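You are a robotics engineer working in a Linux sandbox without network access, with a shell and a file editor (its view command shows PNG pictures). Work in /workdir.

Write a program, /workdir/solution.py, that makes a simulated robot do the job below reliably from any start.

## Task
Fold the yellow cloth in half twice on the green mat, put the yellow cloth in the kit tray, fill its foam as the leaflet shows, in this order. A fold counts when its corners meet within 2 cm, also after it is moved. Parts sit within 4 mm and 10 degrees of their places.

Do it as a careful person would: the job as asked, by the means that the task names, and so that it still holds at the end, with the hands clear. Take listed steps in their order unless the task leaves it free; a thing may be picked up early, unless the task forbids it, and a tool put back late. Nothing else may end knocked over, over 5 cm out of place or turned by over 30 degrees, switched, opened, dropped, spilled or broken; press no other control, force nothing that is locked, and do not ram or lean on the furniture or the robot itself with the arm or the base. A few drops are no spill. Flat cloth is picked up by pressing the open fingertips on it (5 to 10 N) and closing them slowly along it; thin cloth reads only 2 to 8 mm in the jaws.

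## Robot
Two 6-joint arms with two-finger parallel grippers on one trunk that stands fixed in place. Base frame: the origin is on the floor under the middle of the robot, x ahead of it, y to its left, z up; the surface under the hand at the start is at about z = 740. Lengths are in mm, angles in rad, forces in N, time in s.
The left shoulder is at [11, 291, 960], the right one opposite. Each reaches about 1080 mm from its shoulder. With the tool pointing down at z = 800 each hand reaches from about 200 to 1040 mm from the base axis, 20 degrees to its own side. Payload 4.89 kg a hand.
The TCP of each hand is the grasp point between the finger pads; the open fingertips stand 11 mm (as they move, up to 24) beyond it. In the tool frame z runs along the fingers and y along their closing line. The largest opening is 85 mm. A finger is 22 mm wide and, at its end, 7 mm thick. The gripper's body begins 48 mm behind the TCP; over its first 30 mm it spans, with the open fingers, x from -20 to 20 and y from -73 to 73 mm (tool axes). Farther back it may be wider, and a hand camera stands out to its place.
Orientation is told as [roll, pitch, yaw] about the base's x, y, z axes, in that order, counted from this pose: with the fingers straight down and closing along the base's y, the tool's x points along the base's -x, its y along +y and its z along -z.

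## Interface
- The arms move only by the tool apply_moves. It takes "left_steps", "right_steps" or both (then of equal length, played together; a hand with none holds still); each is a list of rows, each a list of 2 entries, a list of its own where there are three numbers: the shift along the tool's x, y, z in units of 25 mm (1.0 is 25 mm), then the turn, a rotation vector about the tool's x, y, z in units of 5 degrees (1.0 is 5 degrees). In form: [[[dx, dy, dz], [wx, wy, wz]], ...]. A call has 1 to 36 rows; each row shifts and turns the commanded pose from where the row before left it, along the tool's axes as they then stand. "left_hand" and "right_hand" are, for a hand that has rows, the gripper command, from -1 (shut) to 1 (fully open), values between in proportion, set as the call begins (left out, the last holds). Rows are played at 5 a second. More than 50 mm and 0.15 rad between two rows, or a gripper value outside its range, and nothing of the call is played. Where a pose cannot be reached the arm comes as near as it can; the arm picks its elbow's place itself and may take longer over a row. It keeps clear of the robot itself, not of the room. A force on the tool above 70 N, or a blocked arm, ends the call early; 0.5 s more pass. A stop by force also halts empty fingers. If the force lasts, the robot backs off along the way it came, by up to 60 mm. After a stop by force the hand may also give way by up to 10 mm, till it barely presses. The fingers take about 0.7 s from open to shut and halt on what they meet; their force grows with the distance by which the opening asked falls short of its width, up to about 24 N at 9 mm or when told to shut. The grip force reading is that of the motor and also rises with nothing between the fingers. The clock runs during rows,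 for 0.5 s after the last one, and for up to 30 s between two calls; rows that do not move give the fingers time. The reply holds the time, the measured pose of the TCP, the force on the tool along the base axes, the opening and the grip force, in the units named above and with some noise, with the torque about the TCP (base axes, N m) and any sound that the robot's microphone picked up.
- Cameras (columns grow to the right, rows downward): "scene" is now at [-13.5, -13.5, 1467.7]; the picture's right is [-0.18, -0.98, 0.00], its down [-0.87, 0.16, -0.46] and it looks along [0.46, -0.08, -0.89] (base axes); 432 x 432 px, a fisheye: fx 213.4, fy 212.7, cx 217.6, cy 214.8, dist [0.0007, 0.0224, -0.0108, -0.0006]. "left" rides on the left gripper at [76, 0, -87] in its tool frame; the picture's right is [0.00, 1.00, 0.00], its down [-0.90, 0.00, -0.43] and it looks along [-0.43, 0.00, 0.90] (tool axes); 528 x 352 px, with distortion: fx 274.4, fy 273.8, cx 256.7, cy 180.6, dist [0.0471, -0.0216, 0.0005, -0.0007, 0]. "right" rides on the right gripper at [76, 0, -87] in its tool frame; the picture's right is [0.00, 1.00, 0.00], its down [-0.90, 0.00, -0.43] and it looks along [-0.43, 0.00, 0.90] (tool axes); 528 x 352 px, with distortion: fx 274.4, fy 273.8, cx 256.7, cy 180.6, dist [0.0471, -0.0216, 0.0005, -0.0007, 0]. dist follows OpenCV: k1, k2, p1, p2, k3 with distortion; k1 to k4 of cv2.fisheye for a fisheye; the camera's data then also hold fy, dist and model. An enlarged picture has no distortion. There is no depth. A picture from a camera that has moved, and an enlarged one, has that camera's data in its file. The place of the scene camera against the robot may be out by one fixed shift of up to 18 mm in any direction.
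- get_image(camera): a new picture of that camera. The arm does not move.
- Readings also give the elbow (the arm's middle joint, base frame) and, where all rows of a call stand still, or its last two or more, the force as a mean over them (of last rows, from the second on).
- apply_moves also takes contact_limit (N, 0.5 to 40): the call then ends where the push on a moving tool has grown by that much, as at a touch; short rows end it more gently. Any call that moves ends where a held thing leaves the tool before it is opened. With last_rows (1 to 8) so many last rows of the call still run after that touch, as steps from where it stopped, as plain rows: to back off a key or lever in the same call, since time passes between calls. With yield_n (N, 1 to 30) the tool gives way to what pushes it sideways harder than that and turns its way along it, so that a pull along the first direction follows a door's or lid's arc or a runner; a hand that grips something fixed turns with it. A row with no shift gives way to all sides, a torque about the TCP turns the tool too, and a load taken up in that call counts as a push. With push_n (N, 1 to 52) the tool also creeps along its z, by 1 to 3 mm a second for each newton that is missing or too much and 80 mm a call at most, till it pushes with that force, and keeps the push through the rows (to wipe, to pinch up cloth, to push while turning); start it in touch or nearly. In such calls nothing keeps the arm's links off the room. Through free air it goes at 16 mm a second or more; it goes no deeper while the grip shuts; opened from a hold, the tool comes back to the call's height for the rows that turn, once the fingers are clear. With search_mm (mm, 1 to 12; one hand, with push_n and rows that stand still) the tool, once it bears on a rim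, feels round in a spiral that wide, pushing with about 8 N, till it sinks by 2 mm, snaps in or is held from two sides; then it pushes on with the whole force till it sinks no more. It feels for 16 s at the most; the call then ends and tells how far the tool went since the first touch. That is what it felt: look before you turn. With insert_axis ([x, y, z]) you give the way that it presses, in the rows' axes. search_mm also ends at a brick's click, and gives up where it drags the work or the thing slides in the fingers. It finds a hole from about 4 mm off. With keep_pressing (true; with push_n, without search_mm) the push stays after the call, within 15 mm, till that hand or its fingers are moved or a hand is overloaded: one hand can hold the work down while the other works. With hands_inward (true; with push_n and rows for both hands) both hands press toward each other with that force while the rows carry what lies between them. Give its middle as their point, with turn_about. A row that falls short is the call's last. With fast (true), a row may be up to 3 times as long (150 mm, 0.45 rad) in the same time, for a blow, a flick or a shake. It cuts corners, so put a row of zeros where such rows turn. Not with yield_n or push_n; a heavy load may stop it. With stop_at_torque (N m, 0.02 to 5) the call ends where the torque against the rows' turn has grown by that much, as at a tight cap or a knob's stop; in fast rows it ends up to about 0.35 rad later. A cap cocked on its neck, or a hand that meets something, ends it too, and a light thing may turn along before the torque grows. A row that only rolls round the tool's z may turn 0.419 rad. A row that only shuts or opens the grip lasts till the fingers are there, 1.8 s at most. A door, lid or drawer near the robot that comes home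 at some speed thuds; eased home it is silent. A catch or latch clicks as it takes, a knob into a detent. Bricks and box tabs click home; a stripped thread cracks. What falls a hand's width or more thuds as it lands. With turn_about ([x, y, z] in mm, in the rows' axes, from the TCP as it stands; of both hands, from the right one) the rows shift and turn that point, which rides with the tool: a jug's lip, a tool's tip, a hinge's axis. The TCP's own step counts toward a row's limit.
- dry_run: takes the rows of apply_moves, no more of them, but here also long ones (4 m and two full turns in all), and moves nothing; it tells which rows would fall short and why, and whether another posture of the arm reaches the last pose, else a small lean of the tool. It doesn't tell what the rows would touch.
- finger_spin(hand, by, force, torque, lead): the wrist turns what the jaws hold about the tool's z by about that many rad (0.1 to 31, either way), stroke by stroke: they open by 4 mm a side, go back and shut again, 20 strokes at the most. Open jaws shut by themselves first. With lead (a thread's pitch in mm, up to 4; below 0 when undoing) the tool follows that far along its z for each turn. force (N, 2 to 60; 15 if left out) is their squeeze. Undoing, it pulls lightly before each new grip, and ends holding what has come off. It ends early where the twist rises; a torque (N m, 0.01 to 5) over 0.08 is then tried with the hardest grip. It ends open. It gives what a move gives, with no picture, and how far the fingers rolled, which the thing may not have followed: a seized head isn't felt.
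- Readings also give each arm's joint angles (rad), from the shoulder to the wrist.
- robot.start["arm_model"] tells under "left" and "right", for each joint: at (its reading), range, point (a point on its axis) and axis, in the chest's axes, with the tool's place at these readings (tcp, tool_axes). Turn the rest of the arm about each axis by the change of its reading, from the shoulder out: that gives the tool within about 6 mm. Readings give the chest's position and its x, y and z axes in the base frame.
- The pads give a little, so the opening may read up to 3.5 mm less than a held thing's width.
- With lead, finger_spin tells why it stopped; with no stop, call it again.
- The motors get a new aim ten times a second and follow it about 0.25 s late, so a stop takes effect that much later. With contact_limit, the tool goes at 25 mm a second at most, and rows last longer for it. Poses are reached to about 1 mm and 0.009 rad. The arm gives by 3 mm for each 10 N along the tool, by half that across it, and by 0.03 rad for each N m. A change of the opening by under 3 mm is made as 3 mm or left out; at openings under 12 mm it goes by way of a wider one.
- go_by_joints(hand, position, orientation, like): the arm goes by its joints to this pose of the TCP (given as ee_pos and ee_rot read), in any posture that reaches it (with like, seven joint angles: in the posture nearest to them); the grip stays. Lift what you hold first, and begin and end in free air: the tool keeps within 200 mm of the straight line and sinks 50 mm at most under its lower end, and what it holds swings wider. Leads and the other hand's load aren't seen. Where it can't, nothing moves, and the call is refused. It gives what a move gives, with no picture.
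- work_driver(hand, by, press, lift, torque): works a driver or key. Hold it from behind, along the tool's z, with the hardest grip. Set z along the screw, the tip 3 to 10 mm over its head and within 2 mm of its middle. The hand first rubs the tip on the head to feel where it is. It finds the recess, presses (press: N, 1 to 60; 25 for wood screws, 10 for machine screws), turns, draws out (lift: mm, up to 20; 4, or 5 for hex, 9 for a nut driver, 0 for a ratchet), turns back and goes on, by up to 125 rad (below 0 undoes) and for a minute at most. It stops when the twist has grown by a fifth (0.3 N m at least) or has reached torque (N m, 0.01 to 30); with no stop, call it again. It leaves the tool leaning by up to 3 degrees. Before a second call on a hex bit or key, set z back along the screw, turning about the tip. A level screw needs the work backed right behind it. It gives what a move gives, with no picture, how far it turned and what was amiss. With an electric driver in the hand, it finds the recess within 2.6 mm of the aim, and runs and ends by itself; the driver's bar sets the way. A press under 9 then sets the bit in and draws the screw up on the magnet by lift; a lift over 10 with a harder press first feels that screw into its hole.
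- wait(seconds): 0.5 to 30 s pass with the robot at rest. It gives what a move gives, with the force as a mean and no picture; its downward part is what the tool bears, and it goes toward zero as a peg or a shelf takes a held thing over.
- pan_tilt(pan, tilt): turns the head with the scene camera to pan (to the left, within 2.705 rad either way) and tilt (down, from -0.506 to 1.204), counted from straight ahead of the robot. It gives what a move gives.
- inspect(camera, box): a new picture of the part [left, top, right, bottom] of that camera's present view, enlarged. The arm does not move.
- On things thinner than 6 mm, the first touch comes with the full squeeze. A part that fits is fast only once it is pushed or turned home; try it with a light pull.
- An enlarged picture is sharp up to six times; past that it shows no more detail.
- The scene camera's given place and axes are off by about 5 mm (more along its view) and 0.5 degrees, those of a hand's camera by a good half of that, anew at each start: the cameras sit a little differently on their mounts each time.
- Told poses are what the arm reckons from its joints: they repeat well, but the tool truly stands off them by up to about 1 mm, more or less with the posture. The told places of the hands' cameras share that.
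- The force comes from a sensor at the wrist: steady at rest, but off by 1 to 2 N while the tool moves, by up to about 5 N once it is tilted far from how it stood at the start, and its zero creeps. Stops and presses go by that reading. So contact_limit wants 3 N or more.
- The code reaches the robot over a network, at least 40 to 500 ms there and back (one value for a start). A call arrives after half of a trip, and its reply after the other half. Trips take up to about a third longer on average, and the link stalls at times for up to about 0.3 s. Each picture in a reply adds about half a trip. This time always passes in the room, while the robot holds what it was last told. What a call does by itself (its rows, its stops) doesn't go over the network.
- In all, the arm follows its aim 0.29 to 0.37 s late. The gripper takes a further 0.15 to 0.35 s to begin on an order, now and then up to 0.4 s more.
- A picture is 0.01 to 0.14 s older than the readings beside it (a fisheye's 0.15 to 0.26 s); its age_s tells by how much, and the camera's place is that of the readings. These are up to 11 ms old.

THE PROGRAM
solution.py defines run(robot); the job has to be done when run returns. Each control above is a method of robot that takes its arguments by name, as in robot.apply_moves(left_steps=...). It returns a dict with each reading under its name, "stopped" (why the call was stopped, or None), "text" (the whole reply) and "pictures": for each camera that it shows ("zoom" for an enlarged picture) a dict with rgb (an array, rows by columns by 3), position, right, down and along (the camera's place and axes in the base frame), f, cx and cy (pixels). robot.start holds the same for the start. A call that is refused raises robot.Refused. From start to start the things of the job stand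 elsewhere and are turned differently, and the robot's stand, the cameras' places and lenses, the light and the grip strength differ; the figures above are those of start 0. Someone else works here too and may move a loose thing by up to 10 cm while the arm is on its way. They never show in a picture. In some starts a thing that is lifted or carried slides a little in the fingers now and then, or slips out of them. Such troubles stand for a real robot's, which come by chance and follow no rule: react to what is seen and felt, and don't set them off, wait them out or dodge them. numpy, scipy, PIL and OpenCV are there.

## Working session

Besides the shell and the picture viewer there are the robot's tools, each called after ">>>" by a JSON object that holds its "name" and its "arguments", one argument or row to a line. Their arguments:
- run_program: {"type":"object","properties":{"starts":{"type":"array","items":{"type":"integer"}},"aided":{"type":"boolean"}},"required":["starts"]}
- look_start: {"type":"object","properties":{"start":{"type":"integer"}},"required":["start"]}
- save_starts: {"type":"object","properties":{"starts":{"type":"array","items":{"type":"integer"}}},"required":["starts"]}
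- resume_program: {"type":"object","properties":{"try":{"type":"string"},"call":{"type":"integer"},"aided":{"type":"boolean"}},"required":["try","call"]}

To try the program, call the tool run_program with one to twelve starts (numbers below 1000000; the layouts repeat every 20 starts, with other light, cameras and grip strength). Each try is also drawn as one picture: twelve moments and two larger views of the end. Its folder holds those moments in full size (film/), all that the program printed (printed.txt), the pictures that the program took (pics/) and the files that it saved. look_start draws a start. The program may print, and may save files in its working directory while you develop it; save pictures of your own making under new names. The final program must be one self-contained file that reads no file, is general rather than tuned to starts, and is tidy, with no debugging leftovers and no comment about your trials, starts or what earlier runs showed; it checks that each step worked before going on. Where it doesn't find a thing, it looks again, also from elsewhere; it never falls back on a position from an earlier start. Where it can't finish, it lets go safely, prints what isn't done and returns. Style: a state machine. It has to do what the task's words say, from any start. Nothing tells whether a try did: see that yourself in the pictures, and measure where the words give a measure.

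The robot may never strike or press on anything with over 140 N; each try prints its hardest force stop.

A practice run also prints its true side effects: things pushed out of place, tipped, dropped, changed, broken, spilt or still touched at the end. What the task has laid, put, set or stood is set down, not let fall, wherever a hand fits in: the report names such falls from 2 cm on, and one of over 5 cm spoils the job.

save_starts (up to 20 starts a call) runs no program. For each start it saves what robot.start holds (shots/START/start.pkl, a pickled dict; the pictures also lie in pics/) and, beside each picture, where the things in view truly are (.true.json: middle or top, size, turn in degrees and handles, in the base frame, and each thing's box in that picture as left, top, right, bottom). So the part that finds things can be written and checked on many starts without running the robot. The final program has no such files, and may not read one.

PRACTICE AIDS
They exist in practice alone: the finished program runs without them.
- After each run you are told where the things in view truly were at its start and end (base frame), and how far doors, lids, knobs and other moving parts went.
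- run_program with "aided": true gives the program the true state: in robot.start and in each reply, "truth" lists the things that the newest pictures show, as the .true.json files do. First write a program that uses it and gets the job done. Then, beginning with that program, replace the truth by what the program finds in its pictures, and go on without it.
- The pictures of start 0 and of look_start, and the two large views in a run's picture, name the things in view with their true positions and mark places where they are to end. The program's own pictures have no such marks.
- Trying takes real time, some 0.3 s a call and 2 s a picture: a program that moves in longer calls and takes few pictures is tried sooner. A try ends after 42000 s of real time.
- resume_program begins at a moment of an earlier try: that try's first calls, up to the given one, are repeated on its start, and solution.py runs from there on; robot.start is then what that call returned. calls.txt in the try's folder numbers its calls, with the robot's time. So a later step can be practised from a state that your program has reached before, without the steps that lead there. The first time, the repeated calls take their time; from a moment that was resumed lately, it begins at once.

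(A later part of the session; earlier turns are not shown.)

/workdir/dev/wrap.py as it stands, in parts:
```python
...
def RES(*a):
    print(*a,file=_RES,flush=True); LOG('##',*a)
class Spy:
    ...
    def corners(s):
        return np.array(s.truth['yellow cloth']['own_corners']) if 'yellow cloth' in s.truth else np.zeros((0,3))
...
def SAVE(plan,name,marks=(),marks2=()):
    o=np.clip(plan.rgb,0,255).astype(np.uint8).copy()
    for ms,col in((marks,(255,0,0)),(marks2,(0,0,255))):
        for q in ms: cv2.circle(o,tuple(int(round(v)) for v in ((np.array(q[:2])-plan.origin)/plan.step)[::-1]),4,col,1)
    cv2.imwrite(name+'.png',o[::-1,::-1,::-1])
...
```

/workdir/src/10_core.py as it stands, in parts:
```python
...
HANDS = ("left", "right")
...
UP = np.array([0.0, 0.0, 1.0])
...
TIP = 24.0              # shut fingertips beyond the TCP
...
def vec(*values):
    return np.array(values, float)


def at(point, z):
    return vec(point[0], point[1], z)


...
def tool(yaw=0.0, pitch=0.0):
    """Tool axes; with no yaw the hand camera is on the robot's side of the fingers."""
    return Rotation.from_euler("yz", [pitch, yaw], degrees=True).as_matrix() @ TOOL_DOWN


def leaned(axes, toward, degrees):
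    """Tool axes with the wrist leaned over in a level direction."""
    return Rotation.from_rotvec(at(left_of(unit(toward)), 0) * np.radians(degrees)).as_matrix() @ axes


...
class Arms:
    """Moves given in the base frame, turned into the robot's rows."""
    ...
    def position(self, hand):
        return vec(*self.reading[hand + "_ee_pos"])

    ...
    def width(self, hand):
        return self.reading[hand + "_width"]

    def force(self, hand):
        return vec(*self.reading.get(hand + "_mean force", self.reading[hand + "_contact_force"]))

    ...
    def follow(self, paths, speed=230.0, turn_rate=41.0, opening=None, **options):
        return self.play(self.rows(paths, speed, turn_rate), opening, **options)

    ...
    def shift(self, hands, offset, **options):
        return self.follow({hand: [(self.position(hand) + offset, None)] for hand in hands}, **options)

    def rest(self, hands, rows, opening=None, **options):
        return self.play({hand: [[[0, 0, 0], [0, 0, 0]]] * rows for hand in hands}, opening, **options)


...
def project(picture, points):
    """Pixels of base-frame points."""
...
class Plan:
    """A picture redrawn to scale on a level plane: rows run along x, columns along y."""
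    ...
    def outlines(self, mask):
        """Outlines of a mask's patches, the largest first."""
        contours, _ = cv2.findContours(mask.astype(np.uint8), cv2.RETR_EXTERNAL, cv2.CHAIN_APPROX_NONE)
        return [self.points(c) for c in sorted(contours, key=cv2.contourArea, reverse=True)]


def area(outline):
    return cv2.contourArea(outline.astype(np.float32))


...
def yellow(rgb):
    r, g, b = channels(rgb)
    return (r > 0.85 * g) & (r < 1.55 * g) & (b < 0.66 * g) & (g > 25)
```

```bash
cd /workdir && ls && ls src dev runs | head -100 && cat src/10_core.py
```

```text
data
dev
pics
runs
shots
solution.py
src
start0
view
dev:
c1.py
e1.py
e2.py
e3.py
e4.py
e5.py
lib0.py
mont.py
t1.py
v1.py
vis0.py
wrap.py

runs:
002_start1
003_start0
004_start0
005_start1
005_start2
005_start20
005_start3
005_start4
005_start5
005_start6
005_start7
005_start8
005_start9
006_start10
006_start11
006_start12
006_start13
006_start14
006_start15
006_start16
006_start17
006_start18
006_start19
007_start0
007_start18
007_start3
007_start7
008_start0
008_start18
008_start5
008_start7
009_start3
010_start0
010_start18
010_start5
010_start7

src:
10_core.py
15_body.py
import cv2
import numpy as np
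from scipy.optimize import least_squares
from scipy.spatial.transform import Rotation

HANDS = ("left", "right")
SIDE = {"left": 1.0, "right": -1.0}
UP = np.array([0.0, 0.0, 1.0])
TOOL_DOWN = np.diag([-1.0, 1.0, -1.0])
FULL_OPEN = 85.0
TIP = 24.0              # shut fingertips beyond the TCP
ROW_TIME = 0.2
MAX_ROWS = 36


class StepFailed(Exception):
    """A step cannot be completed."""


# ---------------------------------------------------------------- geometry

def vec(*values):
    return np.array(values, float)


def at(point, z):
    return vec(point[0], point[1], z)


def norm(v):
    return float(np.linalg.norm(v))


def unit(v):
    return np.asarray(v, float) / max(norm(v), 1e-9)


def heading(degrees):
    return vec(np.cos(np.radians(degrees)), np.sin(np.radians(degrees)))


def bearing(v):
    return float(np.degrees(np.arctan2(v[1], v[0])))


def left_of(v):
    return vec(-v[1], v[0])


def wrap(angle, period=360.0):
    return (angle + period / 2) % period - period / 2


def tool(yaw=0.0, pitch=0.0):
    """Tool axes; with no yaw the hand camera is on the robot's side of the fingers."""
    return Rotation.from_euler("yz", [pitch, yaw], degrees=True).as_matrix() @ TOOL_DOWN


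def leaned(axes, toward, degrees):
    """Tool axes with the wrist leaned over in a level direction."""
    return Rotation.from_rotvec(at(left_of(unit(toward)), 0) * np.radians(degrees)).as_matrix() @ axes


# ------------------------------------------------------------------ motion

class Arms:
    """Moves given in the base frame, turned into the robot's rows."""

    def __init__(self, robot):
        self.robot = robot
        self.reading = robot.start

    def position(self, hand):
        return vec(*self.reading[hand + "_ee_pos"])

    def axes(self, hand):
        return Rotation.from_euler("xyz", self.reading[hand + "_ee_rot"]).as_matrix() @ TOOL_DOWN

    def yaw(self, hand):
        return bearing(-self.axes(hand)[:2, 0])

    def width(self, hand):
        return self.reading[hand + "_width"]

    def force(self, hand):
        return vec(*self.reading.get(hand + "_mean force", self.reading[hand + "_contact_force"]))

    def rows(self, paths, speed, turn_rate):
        """Rows along the hands' lists of (position, axes), eased in and out; None keeps a value."""
        poses = {}
        for hand, path in paths.items():
            poses[hand] = [(self.position(hand), self.axes(hand))]
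            for position, axes in path:
                last = poses[hand][-1]
                poses[hand].append((last[0] if position is None else position,
                                    last[1] if axes is None else axes))
        turns = {hand: [Rotation.from_matrix(a[1].T @ b[1]).as_rotvec() for a, b in zip(way, way[1:])]
                 for hand, way in poses.items()}
        spans = np.max([[max(norm(b[0] - a[0]) / speed, np.degrees(norm(turn)) / turn_rate, 1e-4)
                         for a, b, turn in zip(way, way[1:], turns[hand])]
                        for hand, way in poses.items()], axis=0)
        ends = np.concatenate([[0.0], np.cumsum(spans)])
        count = 1
        while True:
            pace = np.minimum(1.0, 0.4 * np.minimum(np.arange(count) + 1, count - np.arange(count)))
            if pace.sum() * ROW_TIME >= ends[-1]:
                break
            count += 1
        marks = np.interp(np.cumsum(pace) / pace.sum() * ends[-1], ends, np.arange(len(ends)))
        rows = {}
        for hand, way in poses.items():
            position, axes = way[0]
            rows[hand] = []
            for mark in marks:
                leg = min(int(mark), len(spans) - 1)
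                part = mark - leg
                new_position = way[leg][0] + part * (way[leg + 1][0] - way[leg][0])
                new_axes = way[leg][1] @ Rotation.from_rotvec(part * turns[hand][leg]).as_matrix()
                turn = Rotation.from_matrix(axes.T @ new_axes).as_rotvec(degrees=True)
                rows[hand].append([(axes.T @ (new_position - position) / 25).tolist(), (turn / 5).tolist()])
                position, axes = new_position, new_axes
        return rows

    def play(self, rows, opening=None, **options):
        """Play rows; tell why they were stopped, or None."""
        grips = {} if opening is None else {hand + "_hand": 2 * opening / FULL_OPEN - 1 for hand in rows}
        for first in range(0, len(next(iter(rows.values()))), MAX_ROWS):
            steps = {hand + "_steps": rows[hand][first:first + MAX_ROWS] for hand in rows}
            self.reading = self.robot.apply_moves(**steps, **grips, **options)
            if self.reading["stopped"]:
                break
        return self.reading["stopped"]

    def follow(self, paths, speed=230.0, turn_rate=41.0, opening=None, **options):
        return self.play(self.rows(paths, speed, turn_rate), opening, **options)

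    def go(self, hand, position=None, axes=None, **options):
        return self.follow({hand: [(position, axes)]}, **options)

    def shift(self, hands, offset, **options):
        return self.follow({hand: [(self.position(hand) + offset, None)] for hand in hands}, **options)

    def rest(self, hands, rows, opening=None, **options):
        return self.play({hand: [[[0, 0, 0], [0, 0, 0]]] * rows for hand in hands}, opening, **options)


# ----------------------------------------------------------------- cameras

def project(picture, points):
    """Pixels of base-frame points."""
    ray = np.asarray(points, float) - picture["position"]
    depth = ray @ picture["along"]
    ahead = depth > 1
    depth = np.where(ahead, depth, 1.0)
    x, y = ray @ picture["right"] / depth, ray @ picture["down"] / depth
    if picture.get("model") == "fisheye":
        radius = np.hypot(x, y) + 1e-9
        angle = np.arctan(radius)
        gain = angle * np.polyval([*picture["dist"][::-1], 1.0], angle ** 2) / radius
        x, y = x * gain, y * gain
    elif "dist" in picture:
        k1, k2, p1, p2, k3 = picture["dist"]
        r2 = np.minimum(x * x + y * y, 2.0)
        gain = np.polyval([k3, k2, k1, 1.0], r2)
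        x, y = (x * gain + 2 * p1 * x * y + p2 * (r2 + 2 * x * x),
                y * gain + p1 * (r2 + 2 * y * y) + 2 * p2 * x * y)
    column = np.where(ahead, picture["cx"] + picture["f"] * x, -1e4)
    return np.stack([column, picture["cy"] + picture.get("fy", picture["f"]) * y], -1)


class Plan:
    """A picture redrawn to scale on a level plane: rows run along x, columns along y."""

    def __init__(self, picture, centre, half, z, step=1.0):
        self.step = step
        self.origin = np.asarray(centre[:2], float) - half
        line = np.arange(int(2 * half / step) + 1) * step
        grid = np.broadcast_arrays(self.origin[0] + line[:, None], self.origin[1] + line[None, :], z)
        pixels = project(picture, np.stack(grid, -1)).astype(np.float32)
        height, width = picture["rgb"].shape[:2]
        self.seen = ((pixels >= 0) & (pixels <= (width - 1, height - 1))).all(-1)
        self.rgb = cv2.remap(picture["rgb"].astype(np.float32), pixels, None, cv2.INTER_LINEAR)

    def points(self, cells):
        """Base-frame x, y of (column, row) cells."""
        return self.origin + np.asarray(cells, float).reshape(-1, 2)[:, ::-1] * self.step

    def outlines(self, mask):
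        """Outlines of a mask's patches, the largest first."""
        contours, _ = cv2.findContours(mask.astype(np.uint8), cv2.RETR_EXTERNAL, cv2.CHAIN_APPROX_NONE)
        return [self.points(c) for c in sorted(contours, key=cv2.contourArea, reverse=True)]


def area(outline):
    return cv2.contourArea(outline.astype(np.float32))


def centroid(outline):
    moments = cv2.moments(outline.astype(np.float32))
    return vec(moments["m10"], moments["m01"]) / moments["m00"]


def extreme(outline, direction):
    return outline[np.argmax(outline @ direction)]


def channels(rgb, blur=1.0):
    return cv2.split(cv2.GaussianBlur(rgb.astype(np.float32), (0, 0), blur) + 1)


def yellow(rgb):
    r, g, b = channels(rgb)
    return (r > 0.85 * g) & (r < 1.55 * g) & (b < 0.66 * g) & (g > 25)
```

```bash
cd /workdir && cat src/15_body.py && cat dev/wrap.py && cat dev/c1.py dev/e4.py && cat dev/mont.py dev/t1.py
```

```text
# ---------------------------------------------------------------- arm model

class Body:
    """Where the arms' links are for a pose of the tool, as balls."""

    LINK_RADIUS = 44.0

    def __init__(self, start):
        self.base = {hand: vec(*start["arm_model"][hand]["point"][0]) + start["chest position"] for hand in HANDS}
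        model = start["arm_model"]["left"]
        point, axis, tcp = np.array(model["point"]), np.array(model["axis"]), vec(*model["tcp"])
        self.upper_arm = norm(np.cross(point[3] - point[1], axis[1]))
        self.forearm = norm(point[4] - point[3])
        self.offset = abs((tcp - point[0]) @ axis[1])
        self.wrist = abs((point[6] - point[5]) @ axis[5])
        self.hand = abs((tcp - point[5]) @ axis[6])

    def joints(self, hand, position, axes):
        """The three wrist joints from the hand inward, the elbow, and the reach to spare."""
        top = position - self.hand * axes[:, 2]
        out = (top - self.base[hand])[:2]
        swing = bearing(out) + SIDE[hand] * np.degrees(np.arcsin(min(1.0, self.offset / norm(out))))
        across = at(left_of(heading(swing)), 0)
        middle = top - self.wrist * unit(np.cross(axes[:, 2], across))
        inner = middle + SIDE[hand] * self.offset * across
        span = inner - self.base[hand]
        spare = self.upper_arm + self.forearm - norm(span)
        along = (self.upper_arm ** 2 - self.forearm ** 2 + span @ span) / (2 * norm(span))
        rise = np.sqrt(max(self.upper_arm ** 2 - along ** 2, 0.0))
        elbow = self.base[hand] + along * unit(span) + rise * np.cross(unit(span), across)
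        return top, middle, inner, elbow, spare

    def reaches(self, hand, position, axes):
        return self.joints(hand, position, axes)[-1] > 12

    def balls(self, hand, position, axes):
        """Rows of x, y, z, radius that cover the arm down to the gripper's body."""
        top, middle, inner, elbow, _ = self.joints(hand, position, axes)
        links = [(position - 110 * axes[:, 2], top - 20 * axes[:, 2]), (top, middle),
                 (middle - 20 * unit(top - middle), middle),
                 (middle - 20 * unit(inner - middle), inner + 20 * unit(inner - middle)), (inner, elbow)]
        balls = [[*p, self.LINK_RADIUS] for a, b in links for p in np.linspace(a, b, int(norm(b - a) / 25) + 2)]
        balls.append([*(position + axes @ vec(70, 0, -95)), 35.0])
        balls += [[*(position + axes @ vec(0, y, -65)), 25.0] for y in (-48, 0, 48)]
        return np.array(balls)

    def gap(self, poses):
        """The least room between the two arms."""
        a, b = (self.balls(hand, *poses[hand]) for hand in HANDS)
        return (np.linalg.norm(a[:, None, :3] - b[None, :, :3], axis=2) - a[:, None, 3] - b[None, :, 3]).min()


# ---- dev wrapper
import sys as _sys, os as _os, time as _time, pickle as _pickle, traceback as _tb
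np.set_printoptions(precision=1,suppress=True,linewidth=200)
_LOG=None; _RES=None
def LOG(*a):
    print(*a,file=_LOG,flush=True)
def RES(*a):
    print(*a,file=_RES,flush=True); LOG('##',*a)
class Spy:
    def __init__(s,r):
        s._r=r; s.start=r.start; s.Refused=r.Refused; s.n=0; s.t0=_time.time(); s.truth={}; s._t(r.start); s.hist=[]; s.time=0
    def _t(s,r):
        for t in r.get('truth') or []: s.truth[t['name']+('_top' if 'top' in t else '')]=t
    def corners(s):
        return np.array(s.truth['yellow cloth']['own_corners']) if 'yellow cloth' in s.truth else np.zeros((0,3))
    def __getattr__(s,name):
        def call(**kw):
            st=[f.name for f in _tb.extract_stack()[:-1] if f.name not in('play','follow','go','shift','rest','run','_run','<module>','call')][-3:]
            r=getattr(s._r,name)(**kw); s.n+=1; s._t(r); s.time=r.get('time',s.time)
            o={k:(len(v) if k.endswith('steps') else (round(v,2) if isinstance(v,float) else v)) for k,v in kw.items()}
            line=f"{s.n} t={s.time} r={_time.time()-s.t0:.0f} {'>'.join(st)} {name if name!='apply_moves' else ''} {str(o).replace(chr(39),'')}"
            for h in HANDS:
                if h+'_steps' in kw and h+'_ee_pos' in r:
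                    line+=f"\n     {h[0]} {r[h+'_ee_pos']} {np.degrees(r[h+'_ee_rot'])} F{r[h+'_contact_force']} w{r[h+'_width']} g{r[h+'_grasp_force']}"
            if r.get('stopped'): line+='\n     STOP '+r['stopped'][:110]
            for l in r['text'].split('\n'):
                if 'sound' in l or 'heard' in l or name=='dry_run': line+='\n     '+l
            if name=='apply_moves' and r.get('truth') and len(s.corners()): line+=f"\n     C {s.corners().astype(int).tolist()} {s.truth['yellow cloth'].get('lies_open')} {s.truth['yellow cloth'].get('top_z')}"
            LOG(line)
            for p in r.get('pictures',{}).values():
                _pickle.dump(dict(pic=p,truth=dict(s.truth),reading=s.hist[-1] if s.hist else None,where=st),open(f'p{s.n:03d}.pkl','wb'))
            if 'left_ee_pos' in r: s.hist=[{k:v for k,v in r.items() if k!='pictures'}]
            return r
        return call
def SAVE(plan,name,marks=(),marks2=()):
    o=np.clip(plan.rgb,0,255).astype(np.uint8).copy()
    for ms,col in((marks,(255,0,0)),(marks2,(0,0,255))):
        for q in ms: cv2.circle(o,tuple(int(round(v)) for v in ((np.array(q[:2])-plan.origin)/plan.step)[::-1]),4,col,1)
    cv2.imwrite(name+'.png',o[::-1,::-1,::-1])
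_run=run
def run(robot):
    global _LOG,_RES,SPY
    _LOG=open('log.txt','w'); _RES=open('res.txt','w'); SPY=Spy(robot); LOG(_os.getcwd())
    _run(SPY)
MZ=744.; L=300.
def look(a,robot,c,name,z=1090):
    paths={'left':[(at(c+[40,0],z),tool(0,15))]}
    paths['right']=[(vec(560,min(c[1]-330,-250),960),tool(45))]
    a.follow(paths,opening=85)
    p=robot.get_image(camera='left')['pictures']['left']
    pl=Plan(p,c,210,MZ+2); o=pl.outlines(yellow(pl.rgb))[0]
    SAVE(pl,f'o{SPY.n:03d}_'+name,SPY.corners())
    RES(SPY.n,name,'area',round(area(o)),SPY.corners().astype(int).tolist(),SPY.truth['yellow cloth']['lies_open'],SPY.truth['yellow cloth']['top_z'])
    return o
def pinch(a,grips,opening=50,force=7,high=60,low=6):
    a.follow({h:[(at(p,max(a.position(h)[2]-100,MZ+TIP+high)),R),(at(p,MZ+TIP+high),R),(at(p,MZ+TIP+low),R)] for h,(p,R) in grips.items()},opening=opening)
    todo=list(grips)
    for k in range(3):
        a.rest(todo,4,push_n=force)
        a.rest(todo,6,opening=0,push_n=force)
        w=[(a.width(h),a.reading[h+'_grasp_force']) for h in todo]
        a.rest(todo,2,opening=0)
        a.shift(todo,UP*14,speed=60)
        RES('   pinch',opening,force,[h[0] for h in todo],w,[(a.width(h),a.reading[h+'_grasp_force']) for h in todo])
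        todo=[h for h in todo if a.width(h)<0.8]
        if not todo: return True
        opening+=10; a.rest(todo,3,opening=opening)
    return False
def release(a,hands,opening=50,press=0):
    if press:
        a.rest(hands,3,push_n=press); a.rest(hands,4,opening=opening,push_n=press)
    else: a.rest(hands,3,opening=opening)
    a.shift(hands,UP*70,speed=120)
def drag(a,o,to):
    tip=extreme(o,vec(-1,0)); g=o[o[:,0]<tip[0]+70].mean(0)+[8,0]
    pinch(a,{'left':(g,tool(0))},opening=60)
    d=to-centroid(o)
    a.follow({'left':[(at(g,785),None),(at(g+[d[0]*.3,d[1]],785),None),(at(g+d,785),None),(at(g+d,778),None)]},speed=140)
    release(a,['left'],60)
    return to
def along(o,p,sign,dist):
    i=np.argmin(np.linalg.norm(o-p,axis=1)); q=np.roll(o,-i,0)[::sign]
    return unit(q[np.argmax(np.linalg.norm(q-p,axis=1)>dist)]-p)
def spread(a,o,u,home,opening,fan=45,press=0,force=7):
    b=bearing(u); c=centroid(o); sg=np.sign(u[0])
    pts=sorted([extreme(o,heading(b+s*fan)) for s in(1,-1)],key=lambda p:-p[1]); grips={}
    for h,p in zip(HANDS,pts):
        sd=min([along(o,p,s,60) for s in(1,-1)],key=lambda d:d@u); inw=left_of(sd)*np.sign(left_of(sd)@(c-p))
        grips[h]=(p+inw*12+sd*(opening/2+8),tool(bearing(inw)))
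    if not pinch(a,grips,opening,force):
        release(a,HANDS); return c
    gap=norm(grips['left'][0]-grips['right'][0])/2; x=home[0]-150*sg; y=home[1]
    R={h:leaned(tool(-90*SIDE[h]),vec(-1,0),0 if sg>0 else 20) for h in HANDS}
    a.follow({h:[(at(grips[h][0]-u*40,900),None),(vec(x,y+SIDE[h]*gap,1075),R[h])] for h in HANDS})
    a.follow({h:[(vec(x,y+SIDE[h]*145,1075),None)] for h in HANDS},speed=20,contact_limit=3)
    gap=(a.position('left')[1]-a.position('right')[1])/2; RES('   gap',round(2*gap),a.force('left'),a.force('right'),a.width('left'),a.width('right'),SPY.corners().astype(int).tolist())
    gap-=1
    path=[(-10,1050),(30,990),(170,840),(250,790),(285,774)]
    a.follow({h:[(vec(x+px*sg,y+SIDE[h]*gap,z),R[h] if k<2 else tool(-90*SIDE[h])) for k,(px,z) in enumerate(path)] for h in HANDS},speed=150)
    release(a,HANDS,opening,press)
    return home
def flatten(a,robot,var):
    mat=vec(*SPY.truth['kit tray_top']['top'][:2])+[95,370]; home=mat+[-40,-60]
    o=look(a,robot,vec(*SPY.truth['yellow cloth']['centre'][:2]),'start')
    c=drag(a,o,vec(620,home[1]-20)); o=look(a,robot,c,'dragged')
    m=cv2.moments(o.astype(np.float32)); u=heading(np.degrees(0.5*np.arctan2(2*m['mu11'],m['mu20']-m['mu02'])))
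    c=spread(a,o,u,home,50,55); o=look(a,robot,c,'s1')
    for k,v in enumerate(var):
        c=spread(a,o,vec(-1 if k%2==0 else 1,0),home,**v); o=look(a,robot,c,f's{k+2}')
    return o,home
def run(robot):
    a=Arms(robot); flatten(a,robot,[dict(opening=50),dict(opening=50,press=3),dict(opening=45,press=3)])
import sys,glob,os
from PIL import Image, ImageDraw
def mont(fs,out,cols=3,w=528):
    ims=[Image.open(f).convert('RGB') for f in fs]
    ims=[i.resize((w,int(i.height*w/i.width)),Image.LANCZOS) for i in ims]
    rows=[ims[i:i+cols] for i in range(0,len(ims),cols)]
    H=sum(max(i.height for i in r) for r in rows)
    W=Image.new('RGB',(w*cols,H)); y=0; k=0; d=ImageDraw.Draw(W)
    for r in rows:
        for j,i in enumerate(r):
            W.paste(i,(j*w,y)); d.text((j*w+3,y+3),'/'.join(fs[k].split('/')[1:]).replace('pics/',''),fill=(255,0,0)); k+=1
        y+=max(i.height for i in r)
    W.save(out)
if __name__=='__main__':
    cols=int(sys.argv[1]); w=int(sys.argv[2]); mont(sys.argv[3:],'view/m.png',cols,w)
exec(open('src/10_core.py').read()+open('src/15_body.py').read())
import pickle
np.set_printoptions(precision=0,suppress=True)
s=pickle.load(open('shots/0/start.pkl','rb')); B=Body(s); print(B.__dict__)
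for h in HANDS: print(B.joints(h,vec(*s[h+'_ee_pos']),tool()), s[h+'_elbow'])
print('hit',B.gap({'left':(vec(691,142,780),tool(-78)),'right':(vec(689,34,775),tool(85))}))
print('ok',B.gap({'left':(vec(704,136,776),tool(-118)),'right':(vec(708,34,776),tool(131))}))
print('ok',B.gap({'left':(vec(643,194,776),tool(-90,-15)),'right':(vec(663,96,776),tool(90,-15))}))
print('avoid',B.gap({'left':(vec(808,59,994),tool(-14,11)),'right':(vec(575,-237,942),tool(7))}))
for half in (58,138):
  for psi in (-90,-60,-45,-30,0,30,45,60,90):
    out=[]
    for lean in (0,5,10,15,20,25):
        P={}
        for h in HANDS:
            d=heading(psi+90*SIDE[h]); R=tool(bearing(-d),-lean); P[h]=(at(vec(700,80)+d*half,745)-24*R[:,2],R)
        out.append(round(B.gap(P)))
    print(half,psi,out)
```

View /workdir/start0/pics/000_scene.png

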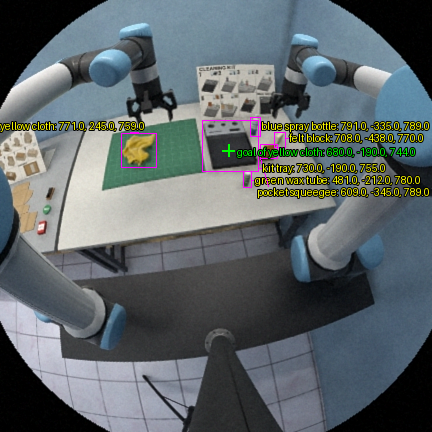

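```bash
cd /workdir && ls runs/010_start7 runs/010_start7/film && cat runs/010_start7/res.txt && cat shots/0/pics/*scene*.true.json | head -c 5000; python3 dev/mont.py 6 260 runs/010_start7/o*.png runs/010_start0/o*.png runs/010_start5/o*.png runs/010_start18/o*.png
```

```text
runs/010_start7:
calls.txt
film
film.png
log.txt
o002_start.png
o012_dragged.png
o024_s1.png
o036_s2.png
o049_s3.png
o062_s4.png
p002.pkl
p012.pkl
p024.pkl
p036.pkl
p049.pkl
p062.pkl
pics
printed.txt
res.txt
solution.py

runs/010_start7/film:
00_0s.png
01_12s.png
02_24s.png
03_36s.png
04_49s.png
05_62s.png
06_81s.png
07_94s.png
08_107s.png
09_122s.png
10_142s.png
11_155s.png
2 start area 36334 [[730, 194, 753], [685, 139, 745], [878, 97, 745], [870, 256, 746]] 0.4 791.0
   pinch 60 7 ['l'] [(8.1, 17.5)] [(6.5, 14.0)]
12 dragged area 29708 [[540, 97, 747], [524, 52, 741], [719, 40, 745], [671, 179, 745]] 0.34 797.0
   pinch 50 7 ['l', 'r'] [(2.3, 31.0), (7.5, 11.4)] [(2.3, 30.9), (2.3, 30.9)]
   gap 223 [ 0.1 -1.6 -0.3] [-0.1  1.4 -0.2] 2.3 2.3 [[606, 172, 802], [559, -66, 809], [604, -65, 1001], [591, 189, 1037]]
24 s1 area 75180 [[618, 183, 745], [635, -97, 745], [831, -82, 745], [858, 187, 745]] 0.81 770.0
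   pinch 50 7 ['l', 'r'] [(2.9, 9.9), (4.4, 4.8)] [(2.9, 9.4), (2.3, 30.5)]
   gap 276 [-1.5 -1.7 -0.7] [-0.2  2.4 -1.1] 2.9 2.3 [[894, 211, 1036], [898, -86, 1038], [891, -83, 810], [897, 203, 803]]
36 s2 area 81328 [[615, 212, 746], [616, -84, 745], [842, -80, 750], [855, 211, 745]] 0.89 762.0
   pinch 50 7 ['l', 'r'] [(3.9, 5.6), (4.7, 4.5)] [(2.3, 30.4), (2.3, 31.1)]
   gap 285 [ 0.4 -2.5 -0.1] [ 0.   2.5 -0.8] 2.3 2.3 [[591, 206, 800], [596, -86, 824], [590, -78, 1037], [590, 221, 1036]]
49 s3 area 81728 [[617, 210, 745], [631, -88, 745], [860, -77, 745], [856, 220, 745]] 0.9 754.0
   pinch 45 7 ['l', 'r'] [(2.9, 7.4), (2.9, 7.1)] [(2.9, 7.6), (2.9, 7.3)]
   gap 281 [-1.6 -1.5 -0.7] [ 0.1  2.1 -1.8] 2.9 2.9 [[898, 216, 1039], [899, -82, 1039], [896, -80, 804], [892, 213, 805]]
62 s4 area 82698 [[615, 218, 746], [613, -80, 745], [853, -80, 745], [855, 217, 745]] 0.9 760.0
{"time_s": 0.0, "things": [{"name": "yellow cloth", "centre": [771.0, 245.0, 759.0], "corners": [[673.0, 219.0, 776.0], [874.0, 160.0, 745.0], [884.0, 318.0, 745.0], [690.0, 285.0, 754.0]], "top_z": 792.0, "own_corners": [[745.0, 285.0, 748.0], [690.0, 237.0, 745.0], [881.0, 188.0, 745.0], [884.0, 318.0, 745.0]], "lies_open": 0.31, "box": [121, 133, 156, 167]}, {"name": "green mat", "top": [775.0, 180.0, 744.0], "size": [480.0, 400.0], "yaw": 90.0}, {"name": "kit tray", "top": [680.0, -190.0, 744.0], "size": [190.0, 190.0], "yaw": -90.0}, {"name": "blue spray bottle", "centre": [791.0, -335.0, 789.0], "size": [32.0, 32.0, 98.0], "yaw": -42.0, "tilt": 0, "foot_top_z": [740.0, 838.0], "box": [250, 117, 260, 136]}, {"name": "red primer bottle", "centre": [868.0, -366.0, 774.0], "size": [22.0, 22.0, 68.0], "yaw": -27.0, "tilt": 0, "foot_top_z": [740.0, 808.0]}, {"name": "green wax tube", "centre": [481.0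, -212.0, 780.0], "size": [27.0, 27.0, 80.0], "yaw": 6.0, "tilt": 0, "foot_top_z": [740.0, 820.0], "box": [243, 171, 251, 187]}, {"name": "pocket squeegee", "centre": [609.0, -345.0, 789.0], "size": [58.0, 2.0, 90.0], "yaw": -90.0, "tilt": 2, "foot_top_z": [744.0, 834.0], "box": [260, 144, 277, 158]}, {"name": "felt block", "centre": [708.0, -438.0, 770.0], "size": [50.0, 18.0, 60.0], "yaw": 129.0, "tilt": 0, "foot_top_z": [740.0, 800.0], "box": [274, 132, 285, 147]}, {"name": "kit tray", "centre": [730.0, -190.0, 755.0], "size": [200.0, 300.0, 30.0], "yaw": -90.0, "tilt": 0, "foot_top_z": [740.0, 770.0], "box": [202, 120, 258, 171]}]}
```

View /workdir/view/m.png

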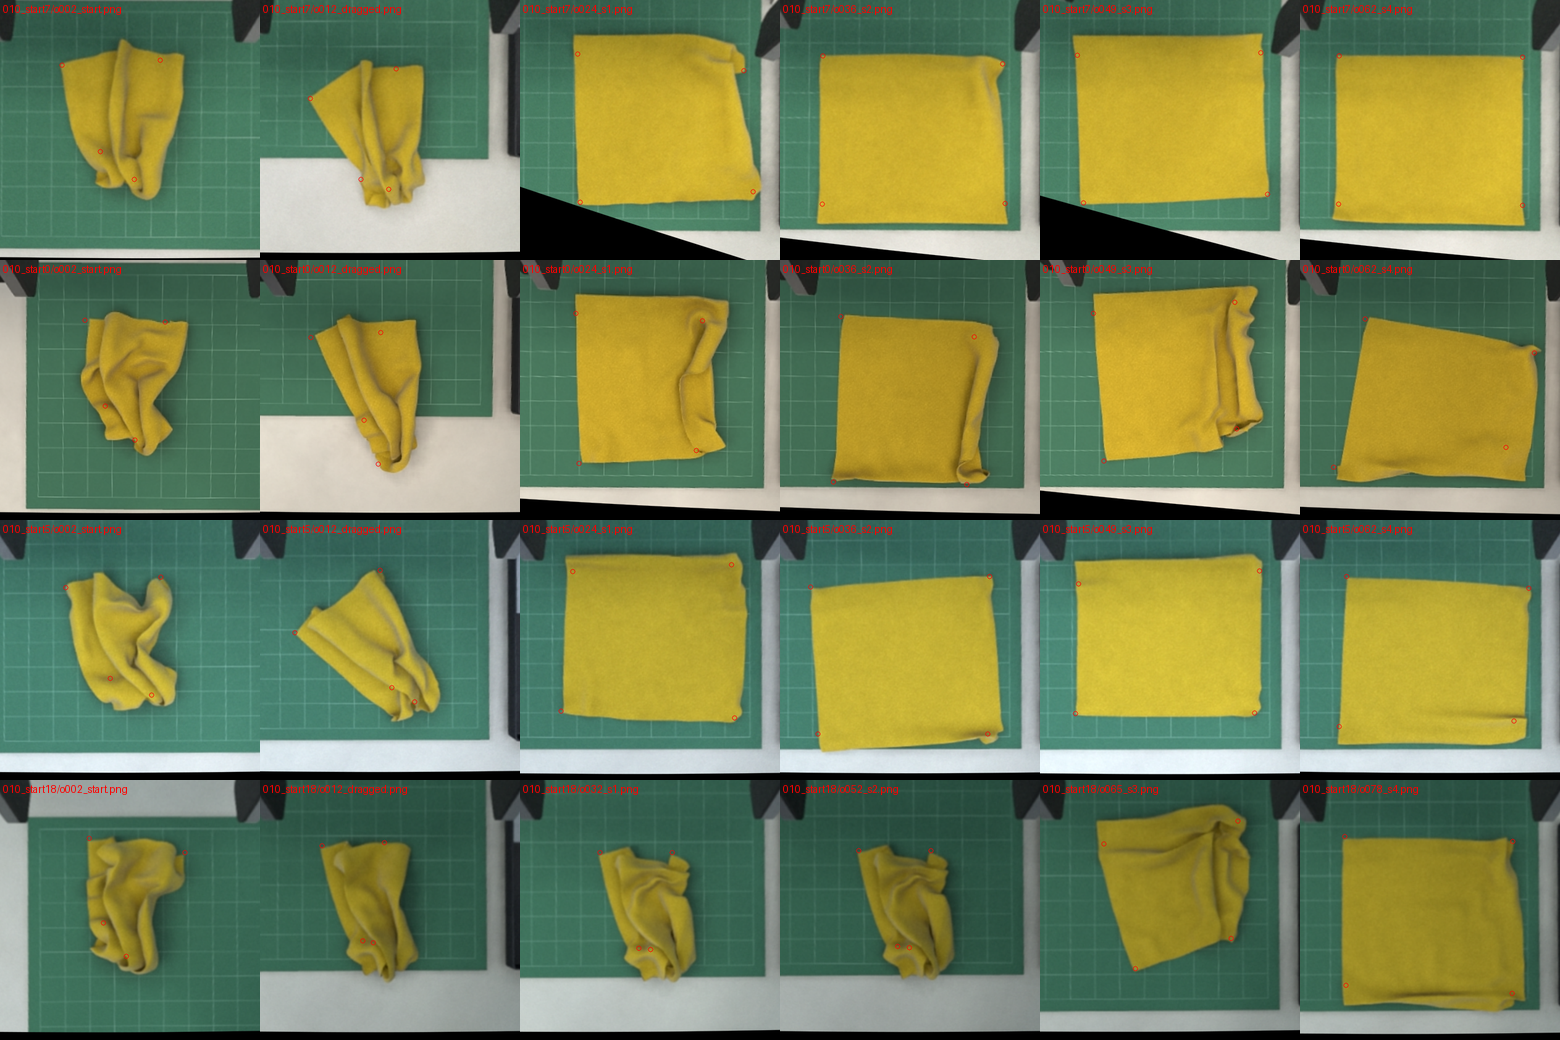

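```bash
cd /workdir && cat > dev/f1.py <<'EOF'
MZ=744.
def tip(p,z,R): return (at(p,z)-TIP*R[:,2],R)
def look(a,robot,c,name,z=1050):
    paths={'left':[(at(c+[20,0],z),tool(0,15))]}
    paths['right']=[(vec(560,min(c[1]-330,-250),960),tool(45))]
    a.follow(paths,opening=85)
    p=robot.get_image(camera='left')['pictures']['left']
    pl=Plan(p,c,210,MZ+3); o=pl.outlines(yellow(pl.rgb))[0]
    SAVE(pl,f'o{SPY.n:03d}_'+name,SPY.corners())
    RES(SPY.n,name,'area',round(area(o)),np.round(np.hstack(cv2.minAreaRect(o.astype(np.float32)))),SPY.corners().astype(int).tolist(),SPY.truth['yellow cloth']['lies_open'],SPY.truth['yellow cloth']['top_z'])
    return o
def snap(robot,p,name,half=45):
    q=project(robot.start['pictures']['scene'] if 'scene' in robot.start['pictures'] else SCENE,p)
    r=robot.inspect(camera='scene',box=[int(q[0]-half),int(q[1]-half),int(q[0]+half),int(q[1]+half)])
    cv2.imwrite(f'o{SPY.n:03d}_{name}.png',r['pictures']['zoom']['rgb'][...,::-1])
def hsnap(robot,h,name):
    r=robot.get_image(camera=h); cv2.imwrite(f'o{SPY.n:03d}_{name}_{h}.png',r['pictures'][h]['rgb'][...,::-1])
def pinch(a,grips,opening=50,force=7,high=60,low=6):
    a.follow({h:[tip(p,max(a.position(h)[2]-120,MZ+high),R),tip(p,MZ+high,R),tip(p,MZ+low,R)] for h,(p,R) in grips.items()},opening=opening)
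    todo=list(grips)
    for k in range(3):
        a.rest(todo,4,push_n=force)
        a.rest(todo,6,opening=0,push_n=force)
        w=[(a.width(h),a.reading[h+'_grasp_force']) for h in todo]
        a.rest(todo,2,opening=0)
        a.shift(todo,UP*14,speed=60)
        RES('   pinch',opening,force,[h[0] for h in todo],w,[(a.width(h),a.reading[h+'_grasp_force']) for h in todo])
        todo=[h for h in todo if a.width(h)<0.8]
        if not todo: return True
        opening+=10; a.rest(todo,3,opening=opening)
    return False
def rotz(d): return Rotation.from_euler('z',d,degrees=True).as_matrix()
def ridge(a,robot,grips,turn,end,u,name,opening=50,force=7,low=6,lead=30):
    if not pinch(a,grips,opening,force,low=low): return
    c=(grips['left'][0]+grips['right'][0])/2
    def pair(c2,z,t,lean=0):
        return {h:tip(c2+rotz(t)[:2,:2]@(p-c),z,leaned(rotz(t)@R,u,lean)) for h,(p,R) in grips.items()}
    def go(ps,**k): return a.follow({h:[p[h] for p in ps] for h in HANDS},**k)
    go([pair(c,MZ+175,0)],speed=120); a.rest(HANDS,3)
    RES('   up',SPY.corners().astype(int).tolist(),a.force('left'),a.force('right')); snap(robot,at(c,850),name+'up'); hsnap(robot,'right',name+'up')
    s=end-u*150
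    go([pair(c+(s-c)*f,MZ+175,turn*f) for f in np.linspace(0,1,7)[1:]],speed=150); a.rest(HANDS,3)
    RES('   turned',SPY.corners().astype(int).tolist(),a.force('left'),a.force('right'))
    go([pair(s+u*d,MZ+z,turn,l) for d,z,l in[(0,145,0),(30,110,0),(100,45,lead*.7),(130,20,lead),(140,10,lead)]],speed=100)
    RES('   laid',SPY.corners().astype(int).tolist())
    a.rest(HANDS,4,opening=16)
    a.follow({h:[(a.position(h)+at(u*25,20),None),(a.position(h)+at(u*35,80),None)] for h in HANDS},speed=100)
def run(robot):
    global SCENE
    a=Arms(robot); SCENE=robot.get_image(camera='scene')['pictures']['scene']; a.reading=robot.wait(seconds=0.5)
    ridge(a,robot,{'left':(vec(704,205),tool(90)),'right':(vec(704,-68),tool(90))},-90,vec(740,140),vec(0,1),'f1')
    o=look(a,robot,vec(740,65),'f1')
    c=(o.min(0)+o.max(0))/2; m=o[abs(o[:,0]-c[0])<20]; 
    ridge(a,robot,{'left':(vec(c[0],m[:,1].max()-17),tool(-90,-10)),'right':(vec(c[0],m[:,1].min()+22),tool(90,-10))},0,vec(640,65),vec(-1,0),'f2',low=9)
    o=look(a,robot,vec(715,65),'f2')
EOF
cat src/10_core.py dev/f1.py dev/wrap.py > solution.py
```

```text
(no output)
```

>>> {"name": "resume_program", "arguments": {
  "try": "runs/010_start7",
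  "call": 62,
  "aided": true
}}

```text
start 7: the program ran to its end; ended at 227 s after 36 calls; force stops 0; side effects: none; picture: runs/011_start7/film.png
truly, at the start (base frame, mm): yellow cloth middle [765.0, 146.0, 757.0], its own corners [[730.0, 194.0, 753.0], [685.0, 139.0, 745.0], [878.0, 97.0, 745.0], [870.0, 256.0, 746.0]], 40% lying open; green mat top [775.0, 130.0, 744.0], turned 90.0 degrees; kit tray top [680.0, -240.0, 744.0], turned -90.0 degrees; blue spray bottle middle [670.0, -499.0, 789.0], turned -94.0 degrees; red primer bottle middle [824.0, -427.0, 774.0], turned 78.0 degrees; green wax tube middle [504.0, -442.0, 780.0], turned 160.0 degrees; pocket squeegee middle [609.0, -395.0, 789.0], turned -90.0 degrees; felt block middle [756.0, -433.0, 770.0], turned 24.0 degrees; kit tray middle [730.0, -240.0, 755.0], turned -90.0 degrees
truly, at the end (base frame, mm): yellow cloth middle [727.0, -38.0, 756.0], its own corners [[860.0, -31.0, 745.0], [597.0, -19.0, 747.0], [583.0, -30.0, 745.0], [858.0, 6.0, 752.0]], 32% lying open; green mat top [775.0, 130.0, 744.0], turned 90.0 degrees; kit tray top [680.0, -240.0, 744.0], turned -90.0 degrees; blue spray bottle middle [670.0, -499.0, 789.0], turned -94.0 degrees; red primer bottle middle [824.0, -427.0, 774.0], turned 78.0 degrees; green wax tube middle [504.0, -442.0, 780.0], turned 160.0 degrees; pocket squeegee middle [609.0, -395.0, 789.0], turned -90.0 degrees; felt block middle [756.0, -433.0, 770.0], turned 24.0 degrees; kit tray middle [730.0, -240.0, 755.0], turned -90.0 degrees
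```

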